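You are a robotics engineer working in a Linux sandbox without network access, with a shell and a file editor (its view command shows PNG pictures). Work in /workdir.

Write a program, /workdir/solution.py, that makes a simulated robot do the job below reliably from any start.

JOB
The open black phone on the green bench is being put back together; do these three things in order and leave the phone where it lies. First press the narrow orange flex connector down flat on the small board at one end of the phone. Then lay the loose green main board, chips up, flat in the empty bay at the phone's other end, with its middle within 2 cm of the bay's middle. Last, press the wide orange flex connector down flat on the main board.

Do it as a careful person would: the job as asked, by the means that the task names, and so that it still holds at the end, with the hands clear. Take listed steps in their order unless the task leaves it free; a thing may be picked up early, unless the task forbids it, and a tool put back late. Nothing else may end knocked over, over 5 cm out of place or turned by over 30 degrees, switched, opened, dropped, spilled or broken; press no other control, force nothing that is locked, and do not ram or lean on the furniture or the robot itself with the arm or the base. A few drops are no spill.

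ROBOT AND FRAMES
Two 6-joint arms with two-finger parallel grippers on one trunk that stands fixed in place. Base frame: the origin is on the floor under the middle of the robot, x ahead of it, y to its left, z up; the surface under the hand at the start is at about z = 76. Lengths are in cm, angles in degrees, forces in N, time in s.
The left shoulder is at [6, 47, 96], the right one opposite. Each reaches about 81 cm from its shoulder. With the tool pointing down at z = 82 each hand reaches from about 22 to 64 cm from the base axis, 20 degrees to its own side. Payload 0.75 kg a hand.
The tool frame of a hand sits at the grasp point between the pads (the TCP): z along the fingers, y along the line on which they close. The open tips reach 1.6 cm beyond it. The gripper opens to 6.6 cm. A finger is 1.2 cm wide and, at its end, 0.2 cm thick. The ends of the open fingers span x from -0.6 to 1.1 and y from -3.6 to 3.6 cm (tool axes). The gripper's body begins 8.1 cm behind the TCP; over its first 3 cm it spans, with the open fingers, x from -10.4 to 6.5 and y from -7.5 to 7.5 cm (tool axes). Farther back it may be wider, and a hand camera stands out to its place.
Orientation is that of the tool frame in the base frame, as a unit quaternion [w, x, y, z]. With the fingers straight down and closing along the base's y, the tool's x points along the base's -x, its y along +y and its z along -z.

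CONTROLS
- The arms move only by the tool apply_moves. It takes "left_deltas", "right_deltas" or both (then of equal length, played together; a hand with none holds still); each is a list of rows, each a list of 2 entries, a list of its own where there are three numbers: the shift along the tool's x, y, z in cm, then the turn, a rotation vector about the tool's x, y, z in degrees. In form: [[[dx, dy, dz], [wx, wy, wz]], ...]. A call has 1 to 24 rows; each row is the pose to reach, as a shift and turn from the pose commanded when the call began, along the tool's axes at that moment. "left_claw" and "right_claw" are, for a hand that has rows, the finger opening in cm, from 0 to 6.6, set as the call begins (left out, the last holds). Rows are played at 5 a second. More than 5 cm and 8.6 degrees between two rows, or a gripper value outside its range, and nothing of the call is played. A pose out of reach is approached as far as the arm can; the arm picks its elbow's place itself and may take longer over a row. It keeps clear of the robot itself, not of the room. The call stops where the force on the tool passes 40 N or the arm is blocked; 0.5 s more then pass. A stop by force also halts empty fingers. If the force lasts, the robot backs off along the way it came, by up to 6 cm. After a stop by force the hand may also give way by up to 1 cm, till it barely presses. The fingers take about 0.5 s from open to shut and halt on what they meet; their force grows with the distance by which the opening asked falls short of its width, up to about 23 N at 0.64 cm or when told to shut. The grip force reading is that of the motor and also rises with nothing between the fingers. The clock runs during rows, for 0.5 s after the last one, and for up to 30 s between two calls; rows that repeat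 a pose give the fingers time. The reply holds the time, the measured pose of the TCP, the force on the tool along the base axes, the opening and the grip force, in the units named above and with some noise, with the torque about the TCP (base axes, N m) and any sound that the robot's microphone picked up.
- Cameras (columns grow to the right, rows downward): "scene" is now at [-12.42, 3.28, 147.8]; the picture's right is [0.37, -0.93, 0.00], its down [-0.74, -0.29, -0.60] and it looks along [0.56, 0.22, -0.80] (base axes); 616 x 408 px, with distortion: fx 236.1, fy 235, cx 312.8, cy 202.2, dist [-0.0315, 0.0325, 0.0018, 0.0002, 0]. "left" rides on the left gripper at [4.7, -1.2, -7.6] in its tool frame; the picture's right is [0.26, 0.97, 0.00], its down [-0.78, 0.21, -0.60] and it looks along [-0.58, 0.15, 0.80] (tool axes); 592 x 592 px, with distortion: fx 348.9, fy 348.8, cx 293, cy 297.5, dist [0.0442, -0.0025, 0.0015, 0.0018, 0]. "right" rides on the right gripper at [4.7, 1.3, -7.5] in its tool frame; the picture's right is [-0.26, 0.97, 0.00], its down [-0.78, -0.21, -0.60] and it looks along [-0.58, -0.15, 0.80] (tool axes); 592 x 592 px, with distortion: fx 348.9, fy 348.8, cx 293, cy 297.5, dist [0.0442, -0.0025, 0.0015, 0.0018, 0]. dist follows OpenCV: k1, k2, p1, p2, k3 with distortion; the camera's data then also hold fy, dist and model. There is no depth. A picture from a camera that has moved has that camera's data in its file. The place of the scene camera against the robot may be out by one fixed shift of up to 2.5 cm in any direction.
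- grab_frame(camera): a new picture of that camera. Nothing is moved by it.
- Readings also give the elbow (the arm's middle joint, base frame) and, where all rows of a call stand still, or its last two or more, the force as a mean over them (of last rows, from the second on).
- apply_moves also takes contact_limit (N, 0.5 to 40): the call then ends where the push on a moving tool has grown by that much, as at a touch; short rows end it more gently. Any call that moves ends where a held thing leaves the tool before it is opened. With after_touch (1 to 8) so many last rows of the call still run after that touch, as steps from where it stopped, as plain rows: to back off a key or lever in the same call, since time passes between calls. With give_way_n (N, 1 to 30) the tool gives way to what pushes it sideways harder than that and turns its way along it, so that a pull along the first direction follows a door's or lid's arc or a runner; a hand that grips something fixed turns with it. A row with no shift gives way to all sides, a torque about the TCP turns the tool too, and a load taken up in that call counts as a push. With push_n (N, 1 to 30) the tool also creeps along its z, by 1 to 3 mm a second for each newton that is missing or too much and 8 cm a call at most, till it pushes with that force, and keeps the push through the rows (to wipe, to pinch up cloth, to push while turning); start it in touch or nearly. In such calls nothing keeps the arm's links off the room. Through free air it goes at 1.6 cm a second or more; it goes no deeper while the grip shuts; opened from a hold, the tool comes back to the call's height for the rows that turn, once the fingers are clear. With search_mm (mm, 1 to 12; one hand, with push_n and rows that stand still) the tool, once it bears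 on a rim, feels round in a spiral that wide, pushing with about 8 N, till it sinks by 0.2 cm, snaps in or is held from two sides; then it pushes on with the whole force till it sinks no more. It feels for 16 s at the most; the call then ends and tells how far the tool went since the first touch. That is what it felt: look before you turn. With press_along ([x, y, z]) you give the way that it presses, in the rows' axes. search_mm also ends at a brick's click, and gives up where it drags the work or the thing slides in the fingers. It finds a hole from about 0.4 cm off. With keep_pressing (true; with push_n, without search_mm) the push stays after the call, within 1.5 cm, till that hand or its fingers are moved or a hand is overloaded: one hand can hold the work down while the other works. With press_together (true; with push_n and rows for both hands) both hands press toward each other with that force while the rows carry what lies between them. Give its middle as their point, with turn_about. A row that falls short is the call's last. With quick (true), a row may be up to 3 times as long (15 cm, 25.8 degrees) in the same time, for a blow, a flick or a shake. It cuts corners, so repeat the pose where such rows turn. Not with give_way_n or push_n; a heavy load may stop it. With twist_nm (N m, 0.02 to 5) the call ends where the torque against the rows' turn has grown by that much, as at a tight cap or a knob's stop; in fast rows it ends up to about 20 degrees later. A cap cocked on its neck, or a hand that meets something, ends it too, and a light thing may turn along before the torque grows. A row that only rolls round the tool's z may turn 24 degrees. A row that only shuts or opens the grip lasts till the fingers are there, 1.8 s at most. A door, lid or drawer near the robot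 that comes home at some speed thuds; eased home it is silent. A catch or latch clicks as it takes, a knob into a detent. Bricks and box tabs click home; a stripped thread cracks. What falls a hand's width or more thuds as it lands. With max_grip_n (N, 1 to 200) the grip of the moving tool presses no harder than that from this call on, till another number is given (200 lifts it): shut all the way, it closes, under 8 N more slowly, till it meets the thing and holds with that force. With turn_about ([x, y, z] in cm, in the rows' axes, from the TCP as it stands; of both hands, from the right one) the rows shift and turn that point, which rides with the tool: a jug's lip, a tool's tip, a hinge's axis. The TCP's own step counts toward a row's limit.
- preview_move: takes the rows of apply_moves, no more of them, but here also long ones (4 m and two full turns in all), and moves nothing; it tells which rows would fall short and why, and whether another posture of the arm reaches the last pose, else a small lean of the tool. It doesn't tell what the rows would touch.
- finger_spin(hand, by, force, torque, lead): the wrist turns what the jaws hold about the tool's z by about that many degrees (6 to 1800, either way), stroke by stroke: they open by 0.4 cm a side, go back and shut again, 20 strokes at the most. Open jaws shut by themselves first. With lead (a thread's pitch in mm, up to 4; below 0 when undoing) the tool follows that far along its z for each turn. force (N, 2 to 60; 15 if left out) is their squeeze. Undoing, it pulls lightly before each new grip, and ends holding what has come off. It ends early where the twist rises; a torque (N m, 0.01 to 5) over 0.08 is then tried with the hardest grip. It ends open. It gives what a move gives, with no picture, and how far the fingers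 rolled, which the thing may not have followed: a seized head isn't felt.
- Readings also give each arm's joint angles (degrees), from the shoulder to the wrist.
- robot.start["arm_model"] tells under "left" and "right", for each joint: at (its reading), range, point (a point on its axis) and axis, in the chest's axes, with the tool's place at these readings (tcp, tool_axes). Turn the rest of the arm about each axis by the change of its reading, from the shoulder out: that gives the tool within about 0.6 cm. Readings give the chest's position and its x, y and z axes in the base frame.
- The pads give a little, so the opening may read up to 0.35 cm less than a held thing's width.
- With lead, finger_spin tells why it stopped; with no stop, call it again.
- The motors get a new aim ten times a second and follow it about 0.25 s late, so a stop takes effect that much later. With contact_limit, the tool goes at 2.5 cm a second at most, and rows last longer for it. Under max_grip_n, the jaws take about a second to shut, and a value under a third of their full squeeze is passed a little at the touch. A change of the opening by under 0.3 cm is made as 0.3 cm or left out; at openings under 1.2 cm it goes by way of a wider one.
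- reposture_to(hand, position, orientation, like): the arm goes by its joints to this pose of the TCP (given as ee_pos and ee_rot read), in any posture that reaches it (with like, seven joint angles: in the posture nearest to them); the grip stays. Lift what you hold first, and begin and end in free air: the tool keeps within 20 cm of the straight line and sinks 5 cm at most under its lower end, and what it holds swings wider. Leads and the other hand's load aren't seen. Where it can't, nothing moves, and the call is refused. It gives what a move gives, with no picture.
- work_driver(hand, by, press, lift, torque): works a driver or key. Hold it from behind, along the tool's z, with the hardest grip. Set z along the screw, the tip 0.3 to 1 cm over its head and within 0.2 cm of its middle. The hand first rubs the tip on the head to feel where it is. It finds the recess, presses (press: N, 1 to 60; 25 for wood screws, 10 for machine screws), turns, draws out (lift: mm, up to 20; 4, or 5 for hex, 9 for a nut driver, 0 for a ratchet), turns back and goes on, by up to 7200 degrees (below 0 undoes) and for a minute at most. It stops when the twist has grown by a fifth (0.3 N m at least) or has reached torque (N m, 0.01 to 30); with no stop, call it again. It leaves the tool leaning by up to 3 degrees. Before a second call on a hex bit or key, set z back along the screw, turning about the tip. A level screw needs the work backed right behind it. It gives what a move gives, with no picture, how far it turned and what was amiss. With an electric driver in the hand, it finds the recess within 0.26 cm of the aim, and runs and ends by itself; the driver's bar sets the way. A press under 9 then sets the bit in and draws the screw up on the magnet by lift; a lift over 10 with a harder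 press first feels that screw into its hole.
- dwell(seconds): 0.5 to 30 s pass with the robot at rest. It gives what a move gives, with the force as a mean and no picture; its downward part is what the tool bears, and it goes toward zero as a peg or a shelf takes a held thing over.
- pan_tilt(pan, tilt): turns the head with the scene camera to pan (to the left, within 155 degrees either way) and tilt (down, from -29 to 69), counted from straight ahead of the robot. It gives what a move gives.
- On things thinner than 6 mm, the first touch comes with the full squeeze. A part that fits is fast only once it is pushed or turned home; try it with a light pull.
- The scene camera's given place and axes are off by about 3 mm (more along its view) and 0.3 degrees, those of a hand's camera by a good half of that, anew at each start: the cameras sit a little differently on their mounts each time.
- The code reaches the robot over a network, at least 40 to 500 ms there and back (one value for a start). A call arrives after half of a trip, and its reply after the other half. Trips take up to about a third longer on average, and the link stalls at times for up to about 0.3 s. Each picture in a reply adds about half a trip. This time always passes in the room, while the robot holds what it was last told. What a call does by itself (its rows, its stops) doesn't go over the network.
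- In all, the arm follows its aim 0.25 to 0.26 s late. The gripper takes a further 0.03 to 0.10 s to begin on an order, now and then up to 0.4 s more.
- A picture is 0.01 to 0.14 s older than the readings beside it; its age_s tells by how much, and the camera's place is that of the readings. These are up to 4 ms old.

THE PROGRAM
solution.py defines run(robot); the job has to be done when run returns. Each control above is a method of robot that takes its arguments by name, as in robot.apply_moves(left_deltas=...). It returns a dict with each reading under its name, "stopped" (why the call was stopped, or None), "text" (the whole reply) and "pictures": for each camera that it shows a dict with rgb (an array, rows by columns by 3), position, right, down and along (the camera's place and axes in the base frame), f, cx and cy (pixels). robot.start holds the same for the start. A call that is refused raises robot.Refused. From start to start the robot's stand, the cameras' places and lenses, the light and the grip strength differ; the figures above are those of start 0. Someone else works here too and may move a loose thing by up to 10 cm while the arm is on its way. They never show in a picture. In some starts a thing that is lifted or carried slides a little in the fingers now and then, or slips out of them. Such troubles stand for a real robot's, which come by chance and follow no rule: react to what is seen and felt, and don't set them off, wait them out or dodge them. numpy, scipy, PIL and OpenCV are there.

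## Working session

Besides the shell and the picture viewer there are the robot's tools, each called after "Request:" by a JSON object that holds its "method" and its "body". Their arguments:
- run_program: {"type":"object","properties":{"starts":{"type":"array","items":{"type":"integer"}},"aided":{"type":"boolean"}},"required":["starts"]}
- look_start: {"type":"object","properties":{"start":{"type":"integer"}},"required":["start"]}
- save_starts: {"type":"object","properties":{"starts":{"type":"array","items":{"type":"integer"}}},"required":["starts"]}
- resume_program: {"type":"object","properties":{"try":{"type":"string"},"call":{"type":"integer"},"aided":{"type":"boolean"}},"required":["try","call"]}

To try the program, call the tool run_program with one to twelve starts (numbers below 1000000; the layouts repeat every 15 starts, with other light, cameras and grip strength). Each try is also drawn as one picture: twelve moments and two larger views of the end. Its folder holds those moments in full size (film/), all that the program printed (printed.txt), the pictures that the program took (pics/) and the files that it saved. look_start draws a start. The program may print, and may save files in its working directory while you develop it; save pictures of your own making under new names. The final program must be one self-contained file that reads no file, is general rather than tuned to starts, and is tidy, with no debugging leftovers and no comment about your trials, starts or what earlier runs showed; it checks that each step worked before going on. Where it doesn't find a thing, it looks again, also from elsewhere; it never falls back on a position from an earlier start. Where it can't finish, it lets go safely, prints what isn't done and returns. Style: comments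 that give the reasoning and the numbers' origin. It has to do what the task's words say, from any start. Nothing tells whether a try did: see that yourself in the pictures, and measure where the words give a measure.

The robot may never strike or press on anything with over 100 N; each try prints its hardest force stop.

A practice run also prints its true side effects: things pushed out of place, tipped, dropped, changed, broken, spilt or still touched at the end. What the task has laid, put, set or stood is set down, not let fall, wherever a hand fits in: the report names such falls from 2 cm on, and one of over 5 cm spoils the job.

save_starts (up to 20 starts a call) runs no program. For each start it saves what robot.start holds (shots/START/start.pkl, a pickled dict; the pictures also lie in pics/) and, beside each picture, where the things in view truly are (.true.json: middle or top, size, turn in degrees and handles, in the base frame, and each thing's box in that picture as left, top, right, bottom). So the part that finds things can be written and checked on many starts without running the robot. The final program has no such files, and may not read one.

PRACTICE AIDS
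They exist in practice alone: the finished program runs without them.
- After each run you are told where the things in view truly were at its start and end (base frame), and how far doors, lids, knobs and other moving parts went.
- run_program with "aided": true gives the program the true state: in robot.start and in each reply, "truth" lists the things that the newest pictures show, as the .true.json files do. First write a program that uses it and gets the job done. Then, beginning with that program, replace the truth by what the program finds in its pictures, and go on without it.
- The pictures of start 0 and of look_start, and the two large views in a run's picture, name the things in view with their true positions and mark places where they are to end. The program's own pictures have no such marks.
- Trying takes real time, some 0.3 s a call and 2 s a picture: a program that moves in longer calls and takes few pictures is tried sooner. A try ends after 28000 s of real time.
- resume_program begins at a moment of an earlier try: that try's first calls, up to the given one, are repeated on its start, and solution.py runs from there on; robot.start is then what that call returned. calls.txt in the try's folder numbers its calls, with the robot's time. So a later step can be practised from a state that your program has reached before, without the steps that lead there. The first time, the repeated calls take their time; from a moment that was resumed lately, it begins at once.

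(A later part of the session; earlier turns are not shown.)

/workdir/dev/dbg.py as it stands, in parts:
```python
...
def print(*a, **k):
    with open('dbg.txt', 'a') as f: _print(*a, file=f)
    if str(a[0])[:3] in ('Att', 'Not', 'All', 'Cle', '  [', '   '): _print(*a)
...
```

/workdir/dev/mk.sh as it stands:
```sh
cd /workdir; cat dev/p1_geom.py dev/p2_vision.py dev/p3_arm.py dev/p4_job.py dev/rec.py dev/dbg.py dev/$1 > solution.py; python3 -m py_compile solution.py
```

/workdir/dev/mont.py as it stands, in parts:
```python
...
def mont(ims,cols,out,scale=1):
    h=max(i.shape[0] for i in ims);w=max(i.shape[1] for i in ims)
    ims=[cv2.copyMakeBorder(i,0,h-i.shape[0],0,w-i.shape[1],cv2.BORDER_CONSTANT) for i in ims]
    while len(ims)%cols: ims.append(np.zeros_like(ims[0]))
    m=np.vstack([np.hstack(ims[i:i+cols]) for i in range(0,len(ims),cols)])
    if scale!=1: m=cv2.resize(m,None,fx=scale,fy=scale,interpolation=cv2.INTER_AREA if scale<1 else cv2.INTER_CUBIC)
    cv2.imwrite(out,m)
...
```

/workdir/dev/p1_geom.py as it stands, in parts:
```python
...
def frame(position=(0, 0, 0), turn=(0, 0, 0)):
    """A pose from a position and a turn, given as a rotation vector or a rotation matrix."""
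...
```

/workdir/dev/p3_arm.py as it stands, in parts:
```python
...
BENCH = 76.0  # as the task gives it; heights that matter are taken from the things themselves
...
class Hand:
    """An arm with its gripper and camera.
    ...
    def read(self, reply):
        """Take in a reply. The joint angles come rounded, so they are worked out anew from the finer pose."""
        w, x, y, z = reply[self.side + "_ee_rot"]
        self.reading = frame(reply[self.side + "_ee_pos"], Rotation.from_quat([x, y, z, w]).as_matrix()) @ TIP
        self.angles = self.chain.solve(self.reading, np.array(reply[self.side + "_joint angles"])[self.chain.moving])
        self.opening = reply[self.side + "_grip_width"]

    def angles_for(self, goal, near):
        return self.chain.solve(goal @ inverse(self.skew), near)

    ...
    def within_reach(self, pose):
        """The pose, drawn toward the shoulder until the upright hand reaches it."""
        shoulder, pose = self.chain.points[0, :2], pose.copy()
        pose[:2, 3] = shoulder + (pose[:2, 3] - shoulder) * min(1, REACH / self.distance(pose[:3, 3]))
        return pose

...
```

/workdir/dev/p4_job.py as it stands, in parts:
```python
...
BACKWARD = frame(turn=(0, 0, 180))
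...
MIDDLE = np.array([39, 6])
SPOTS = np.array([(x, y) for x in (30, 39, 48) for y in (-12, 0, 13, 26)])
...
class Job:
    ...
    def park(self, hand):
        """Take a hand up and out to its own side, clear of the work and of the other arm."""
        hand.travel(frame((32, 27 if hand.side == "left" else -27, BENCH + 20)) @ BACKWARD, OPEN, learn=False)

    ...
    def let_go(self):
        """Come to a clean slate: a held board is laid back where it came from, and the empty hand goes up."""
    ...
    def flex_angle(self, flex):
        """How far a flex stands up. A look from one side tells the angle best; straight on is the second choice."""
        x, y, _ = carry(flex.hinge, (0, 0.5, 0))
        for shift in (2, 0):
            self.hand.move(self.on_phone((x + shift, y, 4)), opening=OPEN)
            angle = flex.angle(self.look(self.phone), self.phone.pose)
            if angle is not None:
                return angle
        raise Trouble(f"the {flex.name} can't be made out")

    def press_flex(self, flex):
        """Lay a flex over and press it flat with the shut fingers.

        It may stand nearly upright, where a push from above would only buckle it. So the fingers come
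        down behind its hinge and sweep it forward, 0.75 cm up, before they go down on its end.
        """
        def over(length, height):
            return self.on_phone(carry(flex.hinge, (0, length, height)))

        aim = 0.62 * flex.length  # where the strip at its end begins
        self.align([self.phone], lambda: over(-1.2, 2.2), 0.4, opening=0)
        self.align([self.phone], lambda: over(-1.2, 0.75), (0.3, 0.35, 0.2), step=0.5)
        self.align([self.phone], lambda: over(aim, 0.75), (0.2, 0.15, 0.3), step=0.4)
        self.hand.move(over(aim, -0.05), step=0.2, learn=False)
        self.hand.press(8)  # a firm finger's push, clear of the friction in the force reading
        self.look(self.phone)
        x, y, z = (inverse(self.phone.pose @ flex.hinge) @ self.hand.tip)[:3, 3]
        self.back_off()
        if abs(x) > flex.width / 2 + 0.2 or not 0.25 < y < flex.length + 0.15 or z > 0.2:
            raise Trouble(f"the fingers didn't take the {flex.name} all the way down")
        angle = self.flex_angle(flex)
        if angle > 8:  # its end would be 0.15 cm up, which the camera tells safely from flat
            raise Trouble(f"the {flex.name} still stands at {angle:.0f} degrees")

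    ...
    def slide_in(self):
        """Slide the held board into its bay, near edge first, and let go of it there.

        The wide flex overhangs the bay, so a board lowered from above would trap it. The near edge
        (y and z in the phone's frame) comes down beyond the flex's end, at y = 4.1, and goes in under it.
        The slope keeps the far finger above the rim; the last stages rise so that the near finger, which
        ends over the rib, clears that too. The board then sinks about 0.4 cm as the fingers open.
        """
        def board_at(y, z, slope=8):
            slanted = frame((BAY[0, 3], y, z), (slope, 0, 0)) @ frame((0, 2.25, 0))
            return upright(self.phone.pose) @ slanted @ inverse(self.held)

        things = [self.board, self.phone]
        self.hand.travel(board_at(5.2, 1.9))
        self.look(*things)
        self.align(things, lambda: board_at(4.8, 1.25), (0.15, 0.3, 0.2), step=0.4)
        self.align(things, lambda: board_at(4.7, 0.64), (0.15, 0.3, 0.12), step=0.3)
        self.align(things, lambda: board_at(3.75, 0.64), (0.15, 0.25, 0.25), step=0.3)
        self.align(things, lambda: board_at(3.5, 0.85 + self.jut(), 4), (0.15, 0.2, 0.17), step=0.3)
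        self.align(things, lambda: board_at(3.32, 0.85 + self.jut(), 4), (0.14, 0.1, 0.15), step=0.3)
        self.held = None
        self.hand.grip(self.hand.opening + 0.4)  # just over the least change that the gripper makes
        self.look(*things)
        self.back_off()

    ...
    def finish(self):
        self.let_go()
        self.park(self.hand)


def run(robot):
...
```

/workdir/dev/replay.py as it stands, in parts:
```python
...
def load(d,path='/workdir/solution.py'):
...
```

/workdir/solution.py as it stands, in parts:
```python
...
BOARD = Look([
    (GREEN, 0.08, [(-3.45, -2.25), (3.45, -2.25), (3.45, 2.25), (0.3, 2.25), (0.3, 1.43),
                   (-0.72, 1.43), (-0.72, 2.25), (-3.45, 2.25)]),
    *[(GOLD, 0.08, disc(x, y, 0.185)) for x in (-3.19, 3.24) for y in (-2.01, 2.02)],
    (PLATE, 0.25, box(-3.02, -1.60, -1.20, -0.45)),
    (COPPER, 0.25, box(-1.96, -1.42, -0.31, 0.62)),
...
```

View /workdir/runs/040_start36/film.png

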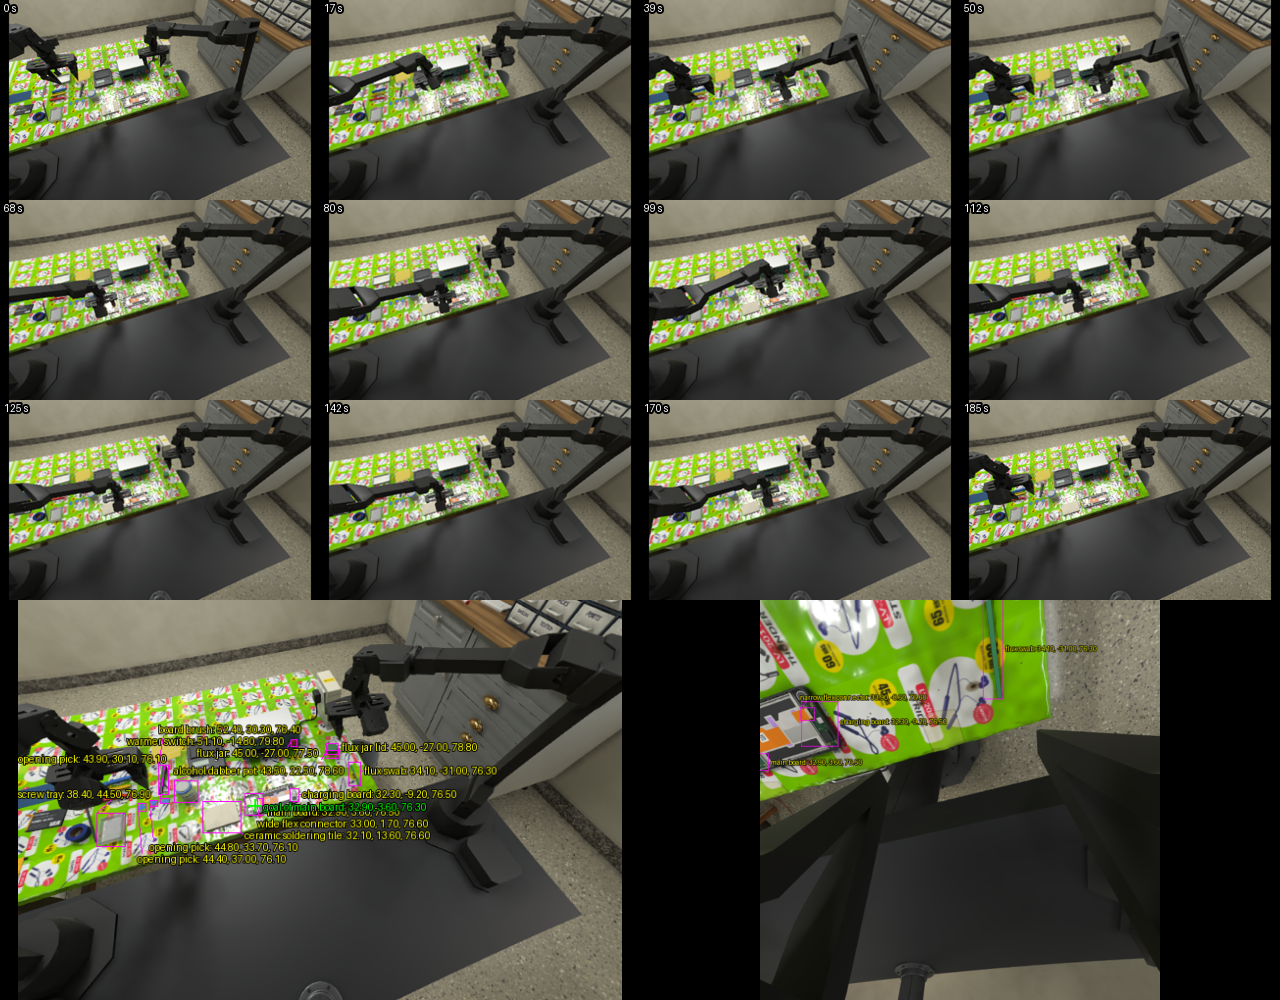

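```bash
cd /workdir && for s in 36 39 41 43 44; do echo == $s; ls runs/040_start$s/pics/*.png | xargs -n1 basename | tr '\n' ' '; echo; done; cat dev/pics.py; awk '{printf "%s:%s:%s ", $1,$2,substr($4,1,1)}' runs/040_start44/calls.txt
```

```text
== 36
000_left.png 000_right.png 000_scene.png 007_left.png 011_right.png 014_right.png 016_right.png 018_right.png 021_right.png 024_right.png 029_right.png 033_right.png 037_left.png 039_left.png 042_left.png 044_left.png 046_left.png 049_left.png 051_left.png 054_left.png 056_left.png 061_left.png 063_left.png 067_left.png 073_left.png 075_left.png 078_left.png 080_left.png 082_left.png 100_left.png 123_left.png 126_left.png 129_left.png 131_left.png 134_left.png 137_left.png 145_left.png 147_left.png 149_left.png 152_left.png 155_left.png 158_left.png 161_left.png 
== 39
000_left.png 000_right.png 000_scene.png 007_left.png 011_right.png 014_right.png 016_right.png 018_right.png 022_right.png 026_right.png 031_left.png 033_left.png 036_left.png 038_left.png 040_left.png 043_left.png 045_left.png 051_left.png 053_left.png 056_left.png 058_left.png 060_left.png 063_left.png 065_left.png 067_left.png 070_left.png 072_left.png 074_left.png 077_left.png 083_left.png 088_left.png 090_left.png 093_left.png 096_left.png 098_left.png 109_left.png 111_left.png 113_left.png 115_left.png 120_left.png 123_left.png 126_left.png 
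== 41
000_left.png 000_right.png 000_scene.png 007_right.png 010_right.png 012_right.png 015_right.png 018_right.png 022_right.png 027_left.png 030_left.png 032_left.png 035_left.png 037_left.png 039_left.png 042_left.png 047_left.png 050_left.png 052_left.png 055_left.png 057_left.png 059_left.png 062_left.png 064_left.png 067_left.png 069_left.png 071_left.png 074_left.png 081_left.png 090_left.png 092_left.png 096_left.png 098_left.png 101_left.png 111_left.png 114_left.png 116_left.png 118_left.png 120_left.png 125_left.png 129_left.png 131_left.png 
== 43
000_left.png 000_right.png 000_scene.png 007_right.png 010_right.png 012_right.png 014_right.png 017_right.png 022_right.png 026_right.png 031_left.png 034_left.png 036_left.png 039_left.png 041_left.png 043_left.png 046_left.png 052_left.png 055_left.png 057_left.png 060_left.png 062_left.png 065_left.png 067_left.png 070_left.png 072_left.png 074_left.png 077_left.png 079_left.png 084_left.png 092_left.png 095_left.png 098_left.png 101_left.png 104_left.png 106_left.png 113_left.png 115_left.png 118_left.png 120_left.png 122_left.png 124_left.png 129_left.png 132_left.png 135_left.png 
== 44
000_left.png 000_right.png 000_scene.png 007_right.png 010_right.png 012_right.png 015_right.png 018_right.png 022_right.png 026_left.png 029_left.png 032_left.png 034_left.png 037_left.png 039_left.png 065_left.png 091_left.png 093_left.png 096_left.png 098_left.png 101_left.png 103_left.png 114_left.png 122_left.png 124_left.png 127_left.png 132_left.png 137_left.png 153_left.png 155_left.png 159_left.png 161_left.png 164_left.png 173_left.png 175_left.png 177_left.png 179_left.png 186_left.png 189_left.png 193_left.png 195_left.png 
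import sys,pickle,cv2; sys.path.append('/workdir/dev'); from mont import mont
log=pickle.load(open('/workdir/runs/%s/log.pkl'%sys.argv[1],'rb')); ims=[]
rows=int(sys.argv[4])
for n in map(int,sys.argv[5:]):
    im=list(log[n][2]['pictures'].values())[0]['rgb'][:rows,:,::-1].copy(); cv2.putText(im,str(n),(5,rows-8),0,0.7,(0,255,255),2); ims.append(im)
mont(ims,int(sys.argv[2]),'/workdir/v/m.png',float(sys.argv[3]))
1:11.0:a 2:13.6:a 3:19.3:a 4:21.6:a 5:21.9:g 6:25.1:a 7:25.5:g 8:28.5:a 9:28.9:g 10:31.8:a 11:32.1:g 12:34.8:a 13:36.3:a 14:36.6:g 15:40.0:a 16:41.9:a 17:42.3:g 18:48.4:a 19:53.2:a 20:53.6:g 21:57.8:a 22:58.1:g 23:63.4:a 24:63.7:g 25:67.1:a 26:67.5:g 27:70.2:a 28:70.5:g 29:73.3:a 30:73.7:g 31:75.0:a 32:76.1:a 33:77.1:a 34:78.2:a 35:79.3:a 36:80.3:a 37:81.4:a 38:82.5:a 39:83.5:a 40:84.6:a 41:85.7:a 42:86.8:a 43:87.8:a 44:88.9:a 45:90.0:a 46:91.0:a 47:92.1:a 48:93.2:a 49:94.2:a 50:95.3:a 51:96.4:a 52:96.8:g 53:98.0:a 54:99.1:a 55:100.2:a 56:101.2:a 57:102.3:a 58:103.4:a 59:104.5:a 60:105.5:a 61:106.6:a 62:107.7:a 63:108.7:a 64:109.8:a 65:110.8:a 66:111.9:a 67:113.0:a 68:114.1:a 69:115.1:a 70:116.2:a 71:117.3:a 72:118.3:a 73:119.4:a 74:119.8:g 75:121.8:a 76:122.2:g 77:124.5:a 78:124.8:g 79:128.7:a 80:129.1:g 81:131.6:a 82:132.0:g 83:134.3:a 84:134.6:g 85:135.9:a 86:137.0:a 87:138.1:a 88:139.1:a 89:140.2:a 90:141.3:a 91:142.3:a 92:143.5:a 93:144.6:a 94:144.9:g 95:146.2:a 96:147.3:a 97:148.4:a 98:149.4:a 99:150.5:a 100:151.6:a 101:151.9:g 102:154.6:a 103:155.0:g 104:157.3:a 105:157.7:g 106:159.0:a 107:160.1:a 108:161.1:a 109:162.2:a 110:162.6:g 111:163.9:a 112:165.0:a 113:166.0:a 114:166.4:g 115:168.1:a 116:169.1:a 117:170.2:a 118:171.3:a 119:172.3:a 120:173.4:a 121:174.4:a 122:175.5:a 123:176.6:a 124:177.7:a 125:178.7:a 126:179.8:a 127:180.9:a 128:182.0:a 129:182.3:g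 130:184.4:a 131:184.8:g 132:188.5:a 133:190.4:a 134:190.8:g 135:193.1:a 136:193.4:g 137:195.9:a 138:196.3:g 139:199.0:a 140:200.5:a 141:201.9:a 142:203.4:a 143:204.9:a 144:207.9:a 145:209.8:a 146:210.2:g 147:212.5:a 148:212.9:g 149:215.4:a 150:215.8:g 151:218.7:a 152:219.1:g 153:220.4:a 154:221.4:a 155:222.5:a 156:223.6:a 157:224.7:a 158:225.0:g 159:227.7:a 160:229.2:a 161:229.6:g 162:232.8:a 163:234.7:a 164:235.1:g 165:237.4:a 166:237.7:g 167:243.7:a 
```

```bash
cd /workdir && cat > dev/pp.py <<'EOF'
import sys,cv2; sys.path.append('/workdir/dev'); from mont import mont
# usage: pp.py cols scale rows run:pic,pic ...
ims=[]; rows=int(sys.argv[3])
import glob
for a in sys.argv[4:]:
    r,ns=a.split(':')
    for n in ns.split(','):
        f=glob.glob(f'/workdir/runs/*_start{r}/pics/{int(n):03d}_*.png'); f.sort()
        im=cv2.imread(f[-1])[:rows].copy(); cv2.putText(im,f'{r}:{n}',(5,rows-8),0,0.9,(0,255,255),2); ims.append(im)
mont(ims,int(sys.argv[1]),'/workdir/v/m.png',float(sys.argv[2]))
EOF
python3 dev/pp.py 5 0.55 460 36:49,51,54,56,61 39:43,45,51,53,56 41:39,42,47,50,52 43:43,46,52,55,57
```

```text
(no output)
```

View /workdir/v/m.png

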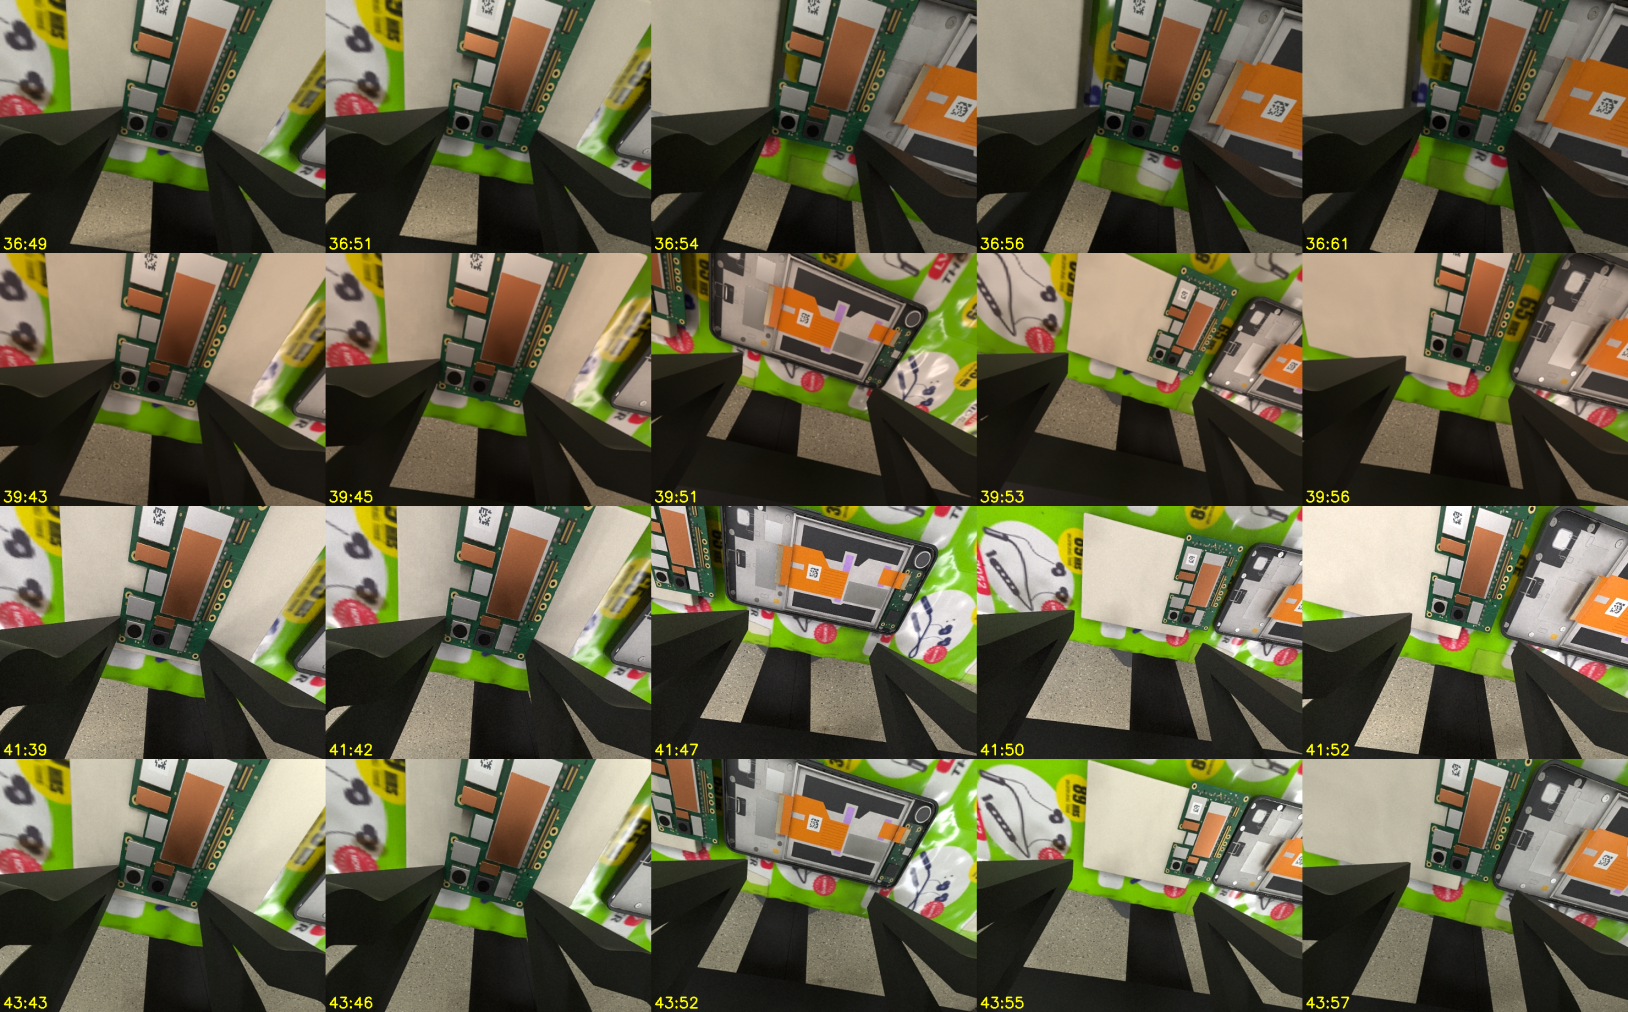

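```bash
cd /workdir && A=""; for s in $(seq 35 46); do n=$(ls runs/040_start$s/pics/*.png | tail -1 | xargs basename | cut -c1-3); A="$A $s:$((10#$n))"; done; python3 dev/pp.py 4 0.7 400 $A
```

```text
(no output)
```

View /workdir/v/m.png

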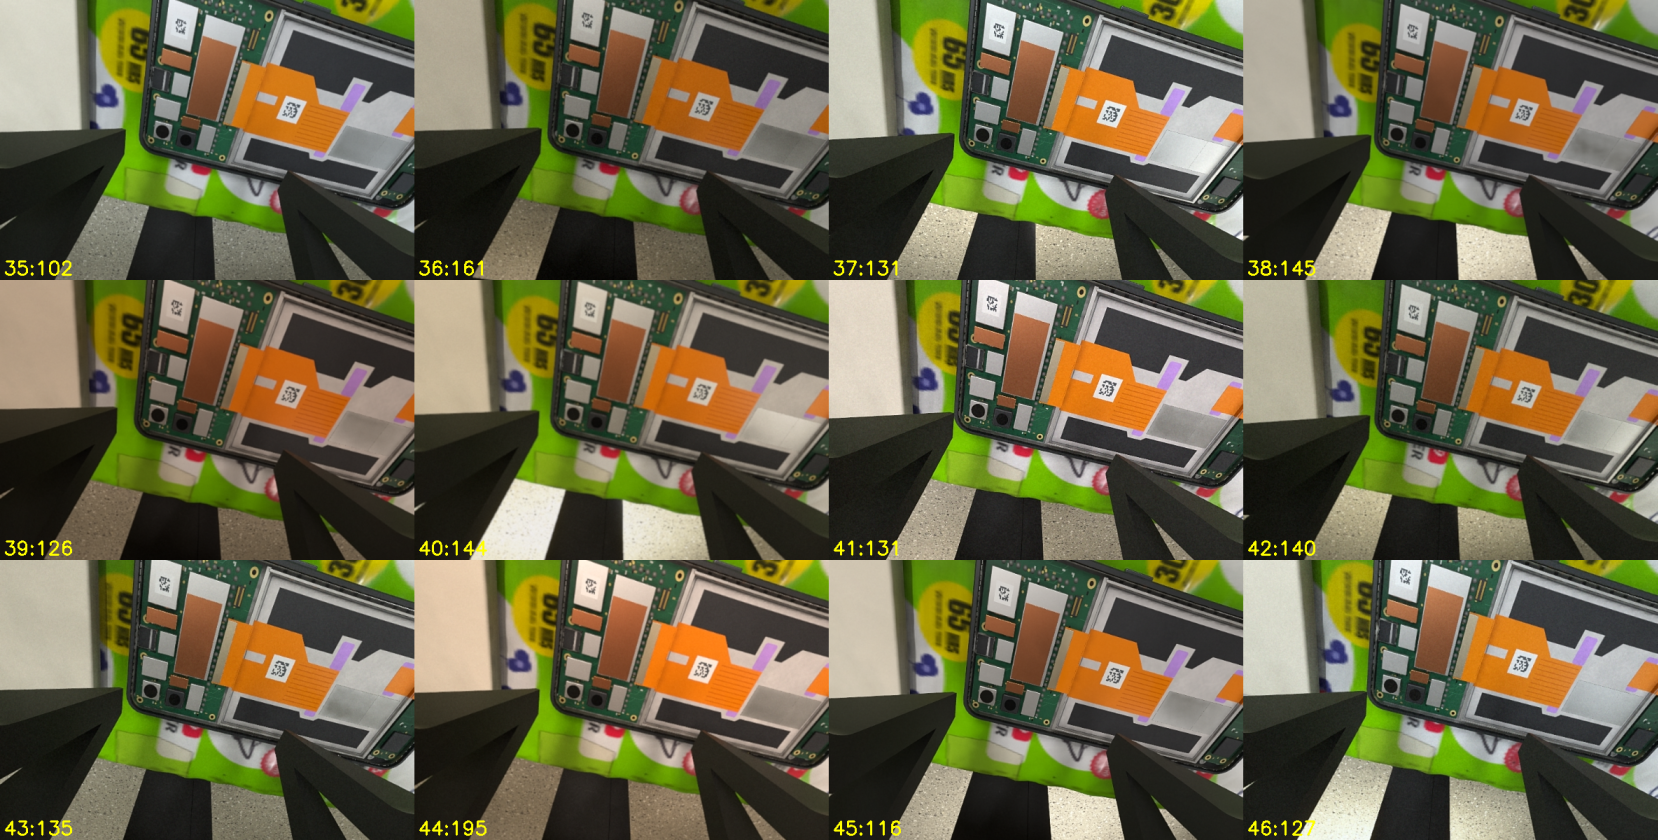

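```bash
cd /workdir && python3 - <<'EOF'
import re
p='dev/p4_job.py'; s=open(p).read()
def rep(a,b):
    global s
    assert s.count(a)==1,a
    s=s.replace(a,b)
rep("# a firm finger's push, clear of the friction in the force reading","# the gentle end of the 6 to 30 N that push fits take")
rep("The board then sinks about 0.4 cm as the fingers open.","The board sinks under a centimetre as the fingers open.")
rep('"""How far a flex stands up. A look from one side tells the angle best; straight on is the second choice."""',
    '"""How far a flex stands up. A slant look along its hinge tells that best; a steeper one is the fallback."""')
rep("""        self.let_go()
        self.park(self.hand)
""","""        self.let_go()
        for hand in self.hands:
            self.park(hand)
""")
open(p,'w').write(s)
EOF
cat dev/p1_geom.py dev/p2_vision.py dev/p3_arm.py dev/p4_job.py > solution.py; awk 'length>120{print FILENAME": "FNR": "length}' solution.py
ls shots | head -30 | tr '\n' ' '
cat > /tmp/reach.py <<'EOF'
import sys,pickle; sys.path.insert(0,'/workdir')
from solution import *
class R: pass
for st in (0,1,2):
    r=R(); r.start=pickle.load(open(f'/workdir/shots/{st}/start.pkl','rb'))
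    for side in ('left','right'):
        h=Hand(r,side); m=(1,1 if side=='left' else -1)
        bad=[]
        a0=h.angles_for(frame((32,27*m[1],BENCH+20))@BACKWARD,h.angles)
        for sp in list(SPOTS*m)+[MIDDLE*m,np.array([55,-15])*m,np.array([25,-20])*m,np.array([55,30])*m]:
            for ht in (9,17):
                try:
                    a=h.angles_for(h.within_reach(frame((sp[0]-1,sp[1],BENCH+ht))@BACKWARD),a0)
                    mg=min((a-h.chain.low).min(),(h.chain.high-a).min())
                    if mg<4: bad.append((tuple(map(int,sp)),ht,round(mg,1),np.round(a).tolist()))
                except Trouble as t: bad.append((tuple(map(int,sp)),ht,str(t)))
        print(st,side,bad)
print(h.chain.low,h.chain.high)
EOF
python3 /tmp/reach.py
```

```text
0 1 10 11 12 13 14 2 3 4 5 6 7 8 9 0 left []
0 right []
1 left []
1 right []
2 left []
2 right []
[-175. -104.    2. -175. -105. -175.] [175.  70. 178. 175. 126. 175.]
```

```bash
cd /workdir && cp solution.py dev/solution_v2.py && cat >> solution.py <<'EOF'


ATTEMPTS = 2
_find = find


def find(view, look, *a, **k):
    return None if look is BOARD else _find(view, look, *a, **k)
EOF
```

```text
(no output)
```

Request:
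{"method": "run_program", "body": {"starts": [1], "aided": true}}

```text
start 1: the program ran to its end; ended at 166 s after 83 calls; force stops 0; side effects: none; picture: runs/041_start1/film.png
truly, at the start (base frame, cm): narrow flex connector middle [44.0, -8.5, 76.8], turned to 22.0 degrees (shut 0.0, open 100.0); main board middle [42.0, 14.0, 77.4], turned -90.0 degrees; main board bay top [43.0, 3.6, 76.3], turned -89.0 degrees; wide flex connector middle [43.1, 1.7, 76.9], turned to 24.0 degrees (shut 0.0, open 100.0); charging board middle [42.4, -9.1, 76.5], turned -90.0 degrees; open black phone middle [43.0, -2.0, 76.4], turned -90.0 degrees; ceramic soldering tile middle [42.0, 14.0, 76.6], turned -90.0 degrees; alcohol dabber pot middle [53.5, 22.5, 78.6], turned -90.0 degrees; warmer dial middle [60.5, -9.5, 79.8], turned to 0.0 degrees (shut 0.0, open 270.0); warmer switch middle [61.1, -14.8, 79.8], turned to -11.0 degrees (shut -11.0, open 11.0); flux jar lid middle [55.0, -27.0, 78.8], turned -90.0 degrees; flux swab middle [44.1, -31.0, 76.3], turned -4.0 degrees; flux jar middle [55.0, -27.0, 77.5], turned -90.0 degrees; opening pick middle [53.9, 30.1, 76.1], turned 10.0 degrees; opening pick middle [54.8, 33.7, 76.1], turned -40.0 degrees; screen warmer middle [68.0, -7.0, 80.5], turned -90.0 degrees
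truly, at the end (base frame, cm): main board middle [42.0, 14.0, 77.4], turned -90.0 degrees; main board bay top [43.0, 3.6, 76.3], turned -89.0 degrees; wide flex connector middle [43.1, 1.7, 76.9], turned to 24.0 degrees (shut 0.0, open 100.0); flux swab middle [44.1, -31.0, 76.3], turned -4.0 degrees; ceramic soldering tile middle [42.0, 14.0, 76.6], turned -90.0 degrees; alcohol dabber pot middle [53.5, 22.5, 78.6], turned -90.0 degrees; charging board middle [42.4, -9.1, 76.5], turned -90.0 degrees; flux jar lid middle [55.0, -27.0, 78.8], turned -90.0 degrees; flux jar middle [55.0, -27.0, 77.5], turned -90.0 degrees; screw tray middle [48.4, 44.5, 76.9], turned -90.0 degrees; open black phone middle [43.0, -2.0, 76.4], turned -90.0 degrees; warmer switch middle [61.1, -14.8, 79.8], turned to -11.0 degrees (shut -11.0, open 11.0); board brush middle [62.4, 30.3, 76.4], turned -10.0 degrees; insulating tape roll middle [50.1, 53.1, 76.8], turned -90.0 degrees; warmer dial middle [60.5, -9.5, 79.8], turned to 0.0 degrees (shut 0.0, open 270.0); cross-head precision screwdriver middle [59.9, 42.5, 76.7], turned -95.0 degrees
truly, parts that move: narrow flex connector turns from 0 (shut) to 100 (open) degrees: 22 at the start, 0.9 to 22 on the way, 1.4 at the end; wide flex connector turns from 0 (shut) to 100 (open) degrees: 24 at the start, 24 to 24 on the way, 24 at the end; warmer dial turns from 0 (shut) to 270 (open) degrees: 0 at the start, 0 to 0 on the way, 0 at the end; warmer switch turns from -11 (shut) to 11 (open) degrees: -11 at the start, -11 to -11 on the way, -11 at the end; bench drawer slides from 0 (shut) to 320 (open) mm: 0 at the start, 0 to 0 on the way, 0 at the end; test button slides from 0 (shut) to 2 (open) mm: -0 at the start, -0 to -0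 on the way, -0 at the end; power key slides from 0 (shut) to 1 (open) mm: -0 at the start, -0 to -0 on the way, -0 at the end
Attempt 1 to lay the main board in its bay failed: the main board is nowhere to be seen.
Attempt 2 to lay the main board in its bay failed: the main board is nowhere to be seen.
Not done: lay the main board in its bay; press the wide flex connector down.
```

```bash
cd /workdir && cp dev/solution_v2.py solution.py && tail -3 solution.py
```

```text
            print(f"Clearing the hand was held up: {trouble}.")
    left = [name for name, _ in steps[done:]]
    print(f"Not done: {'; '.join(left)}." if left else "All three steps are done.")
```

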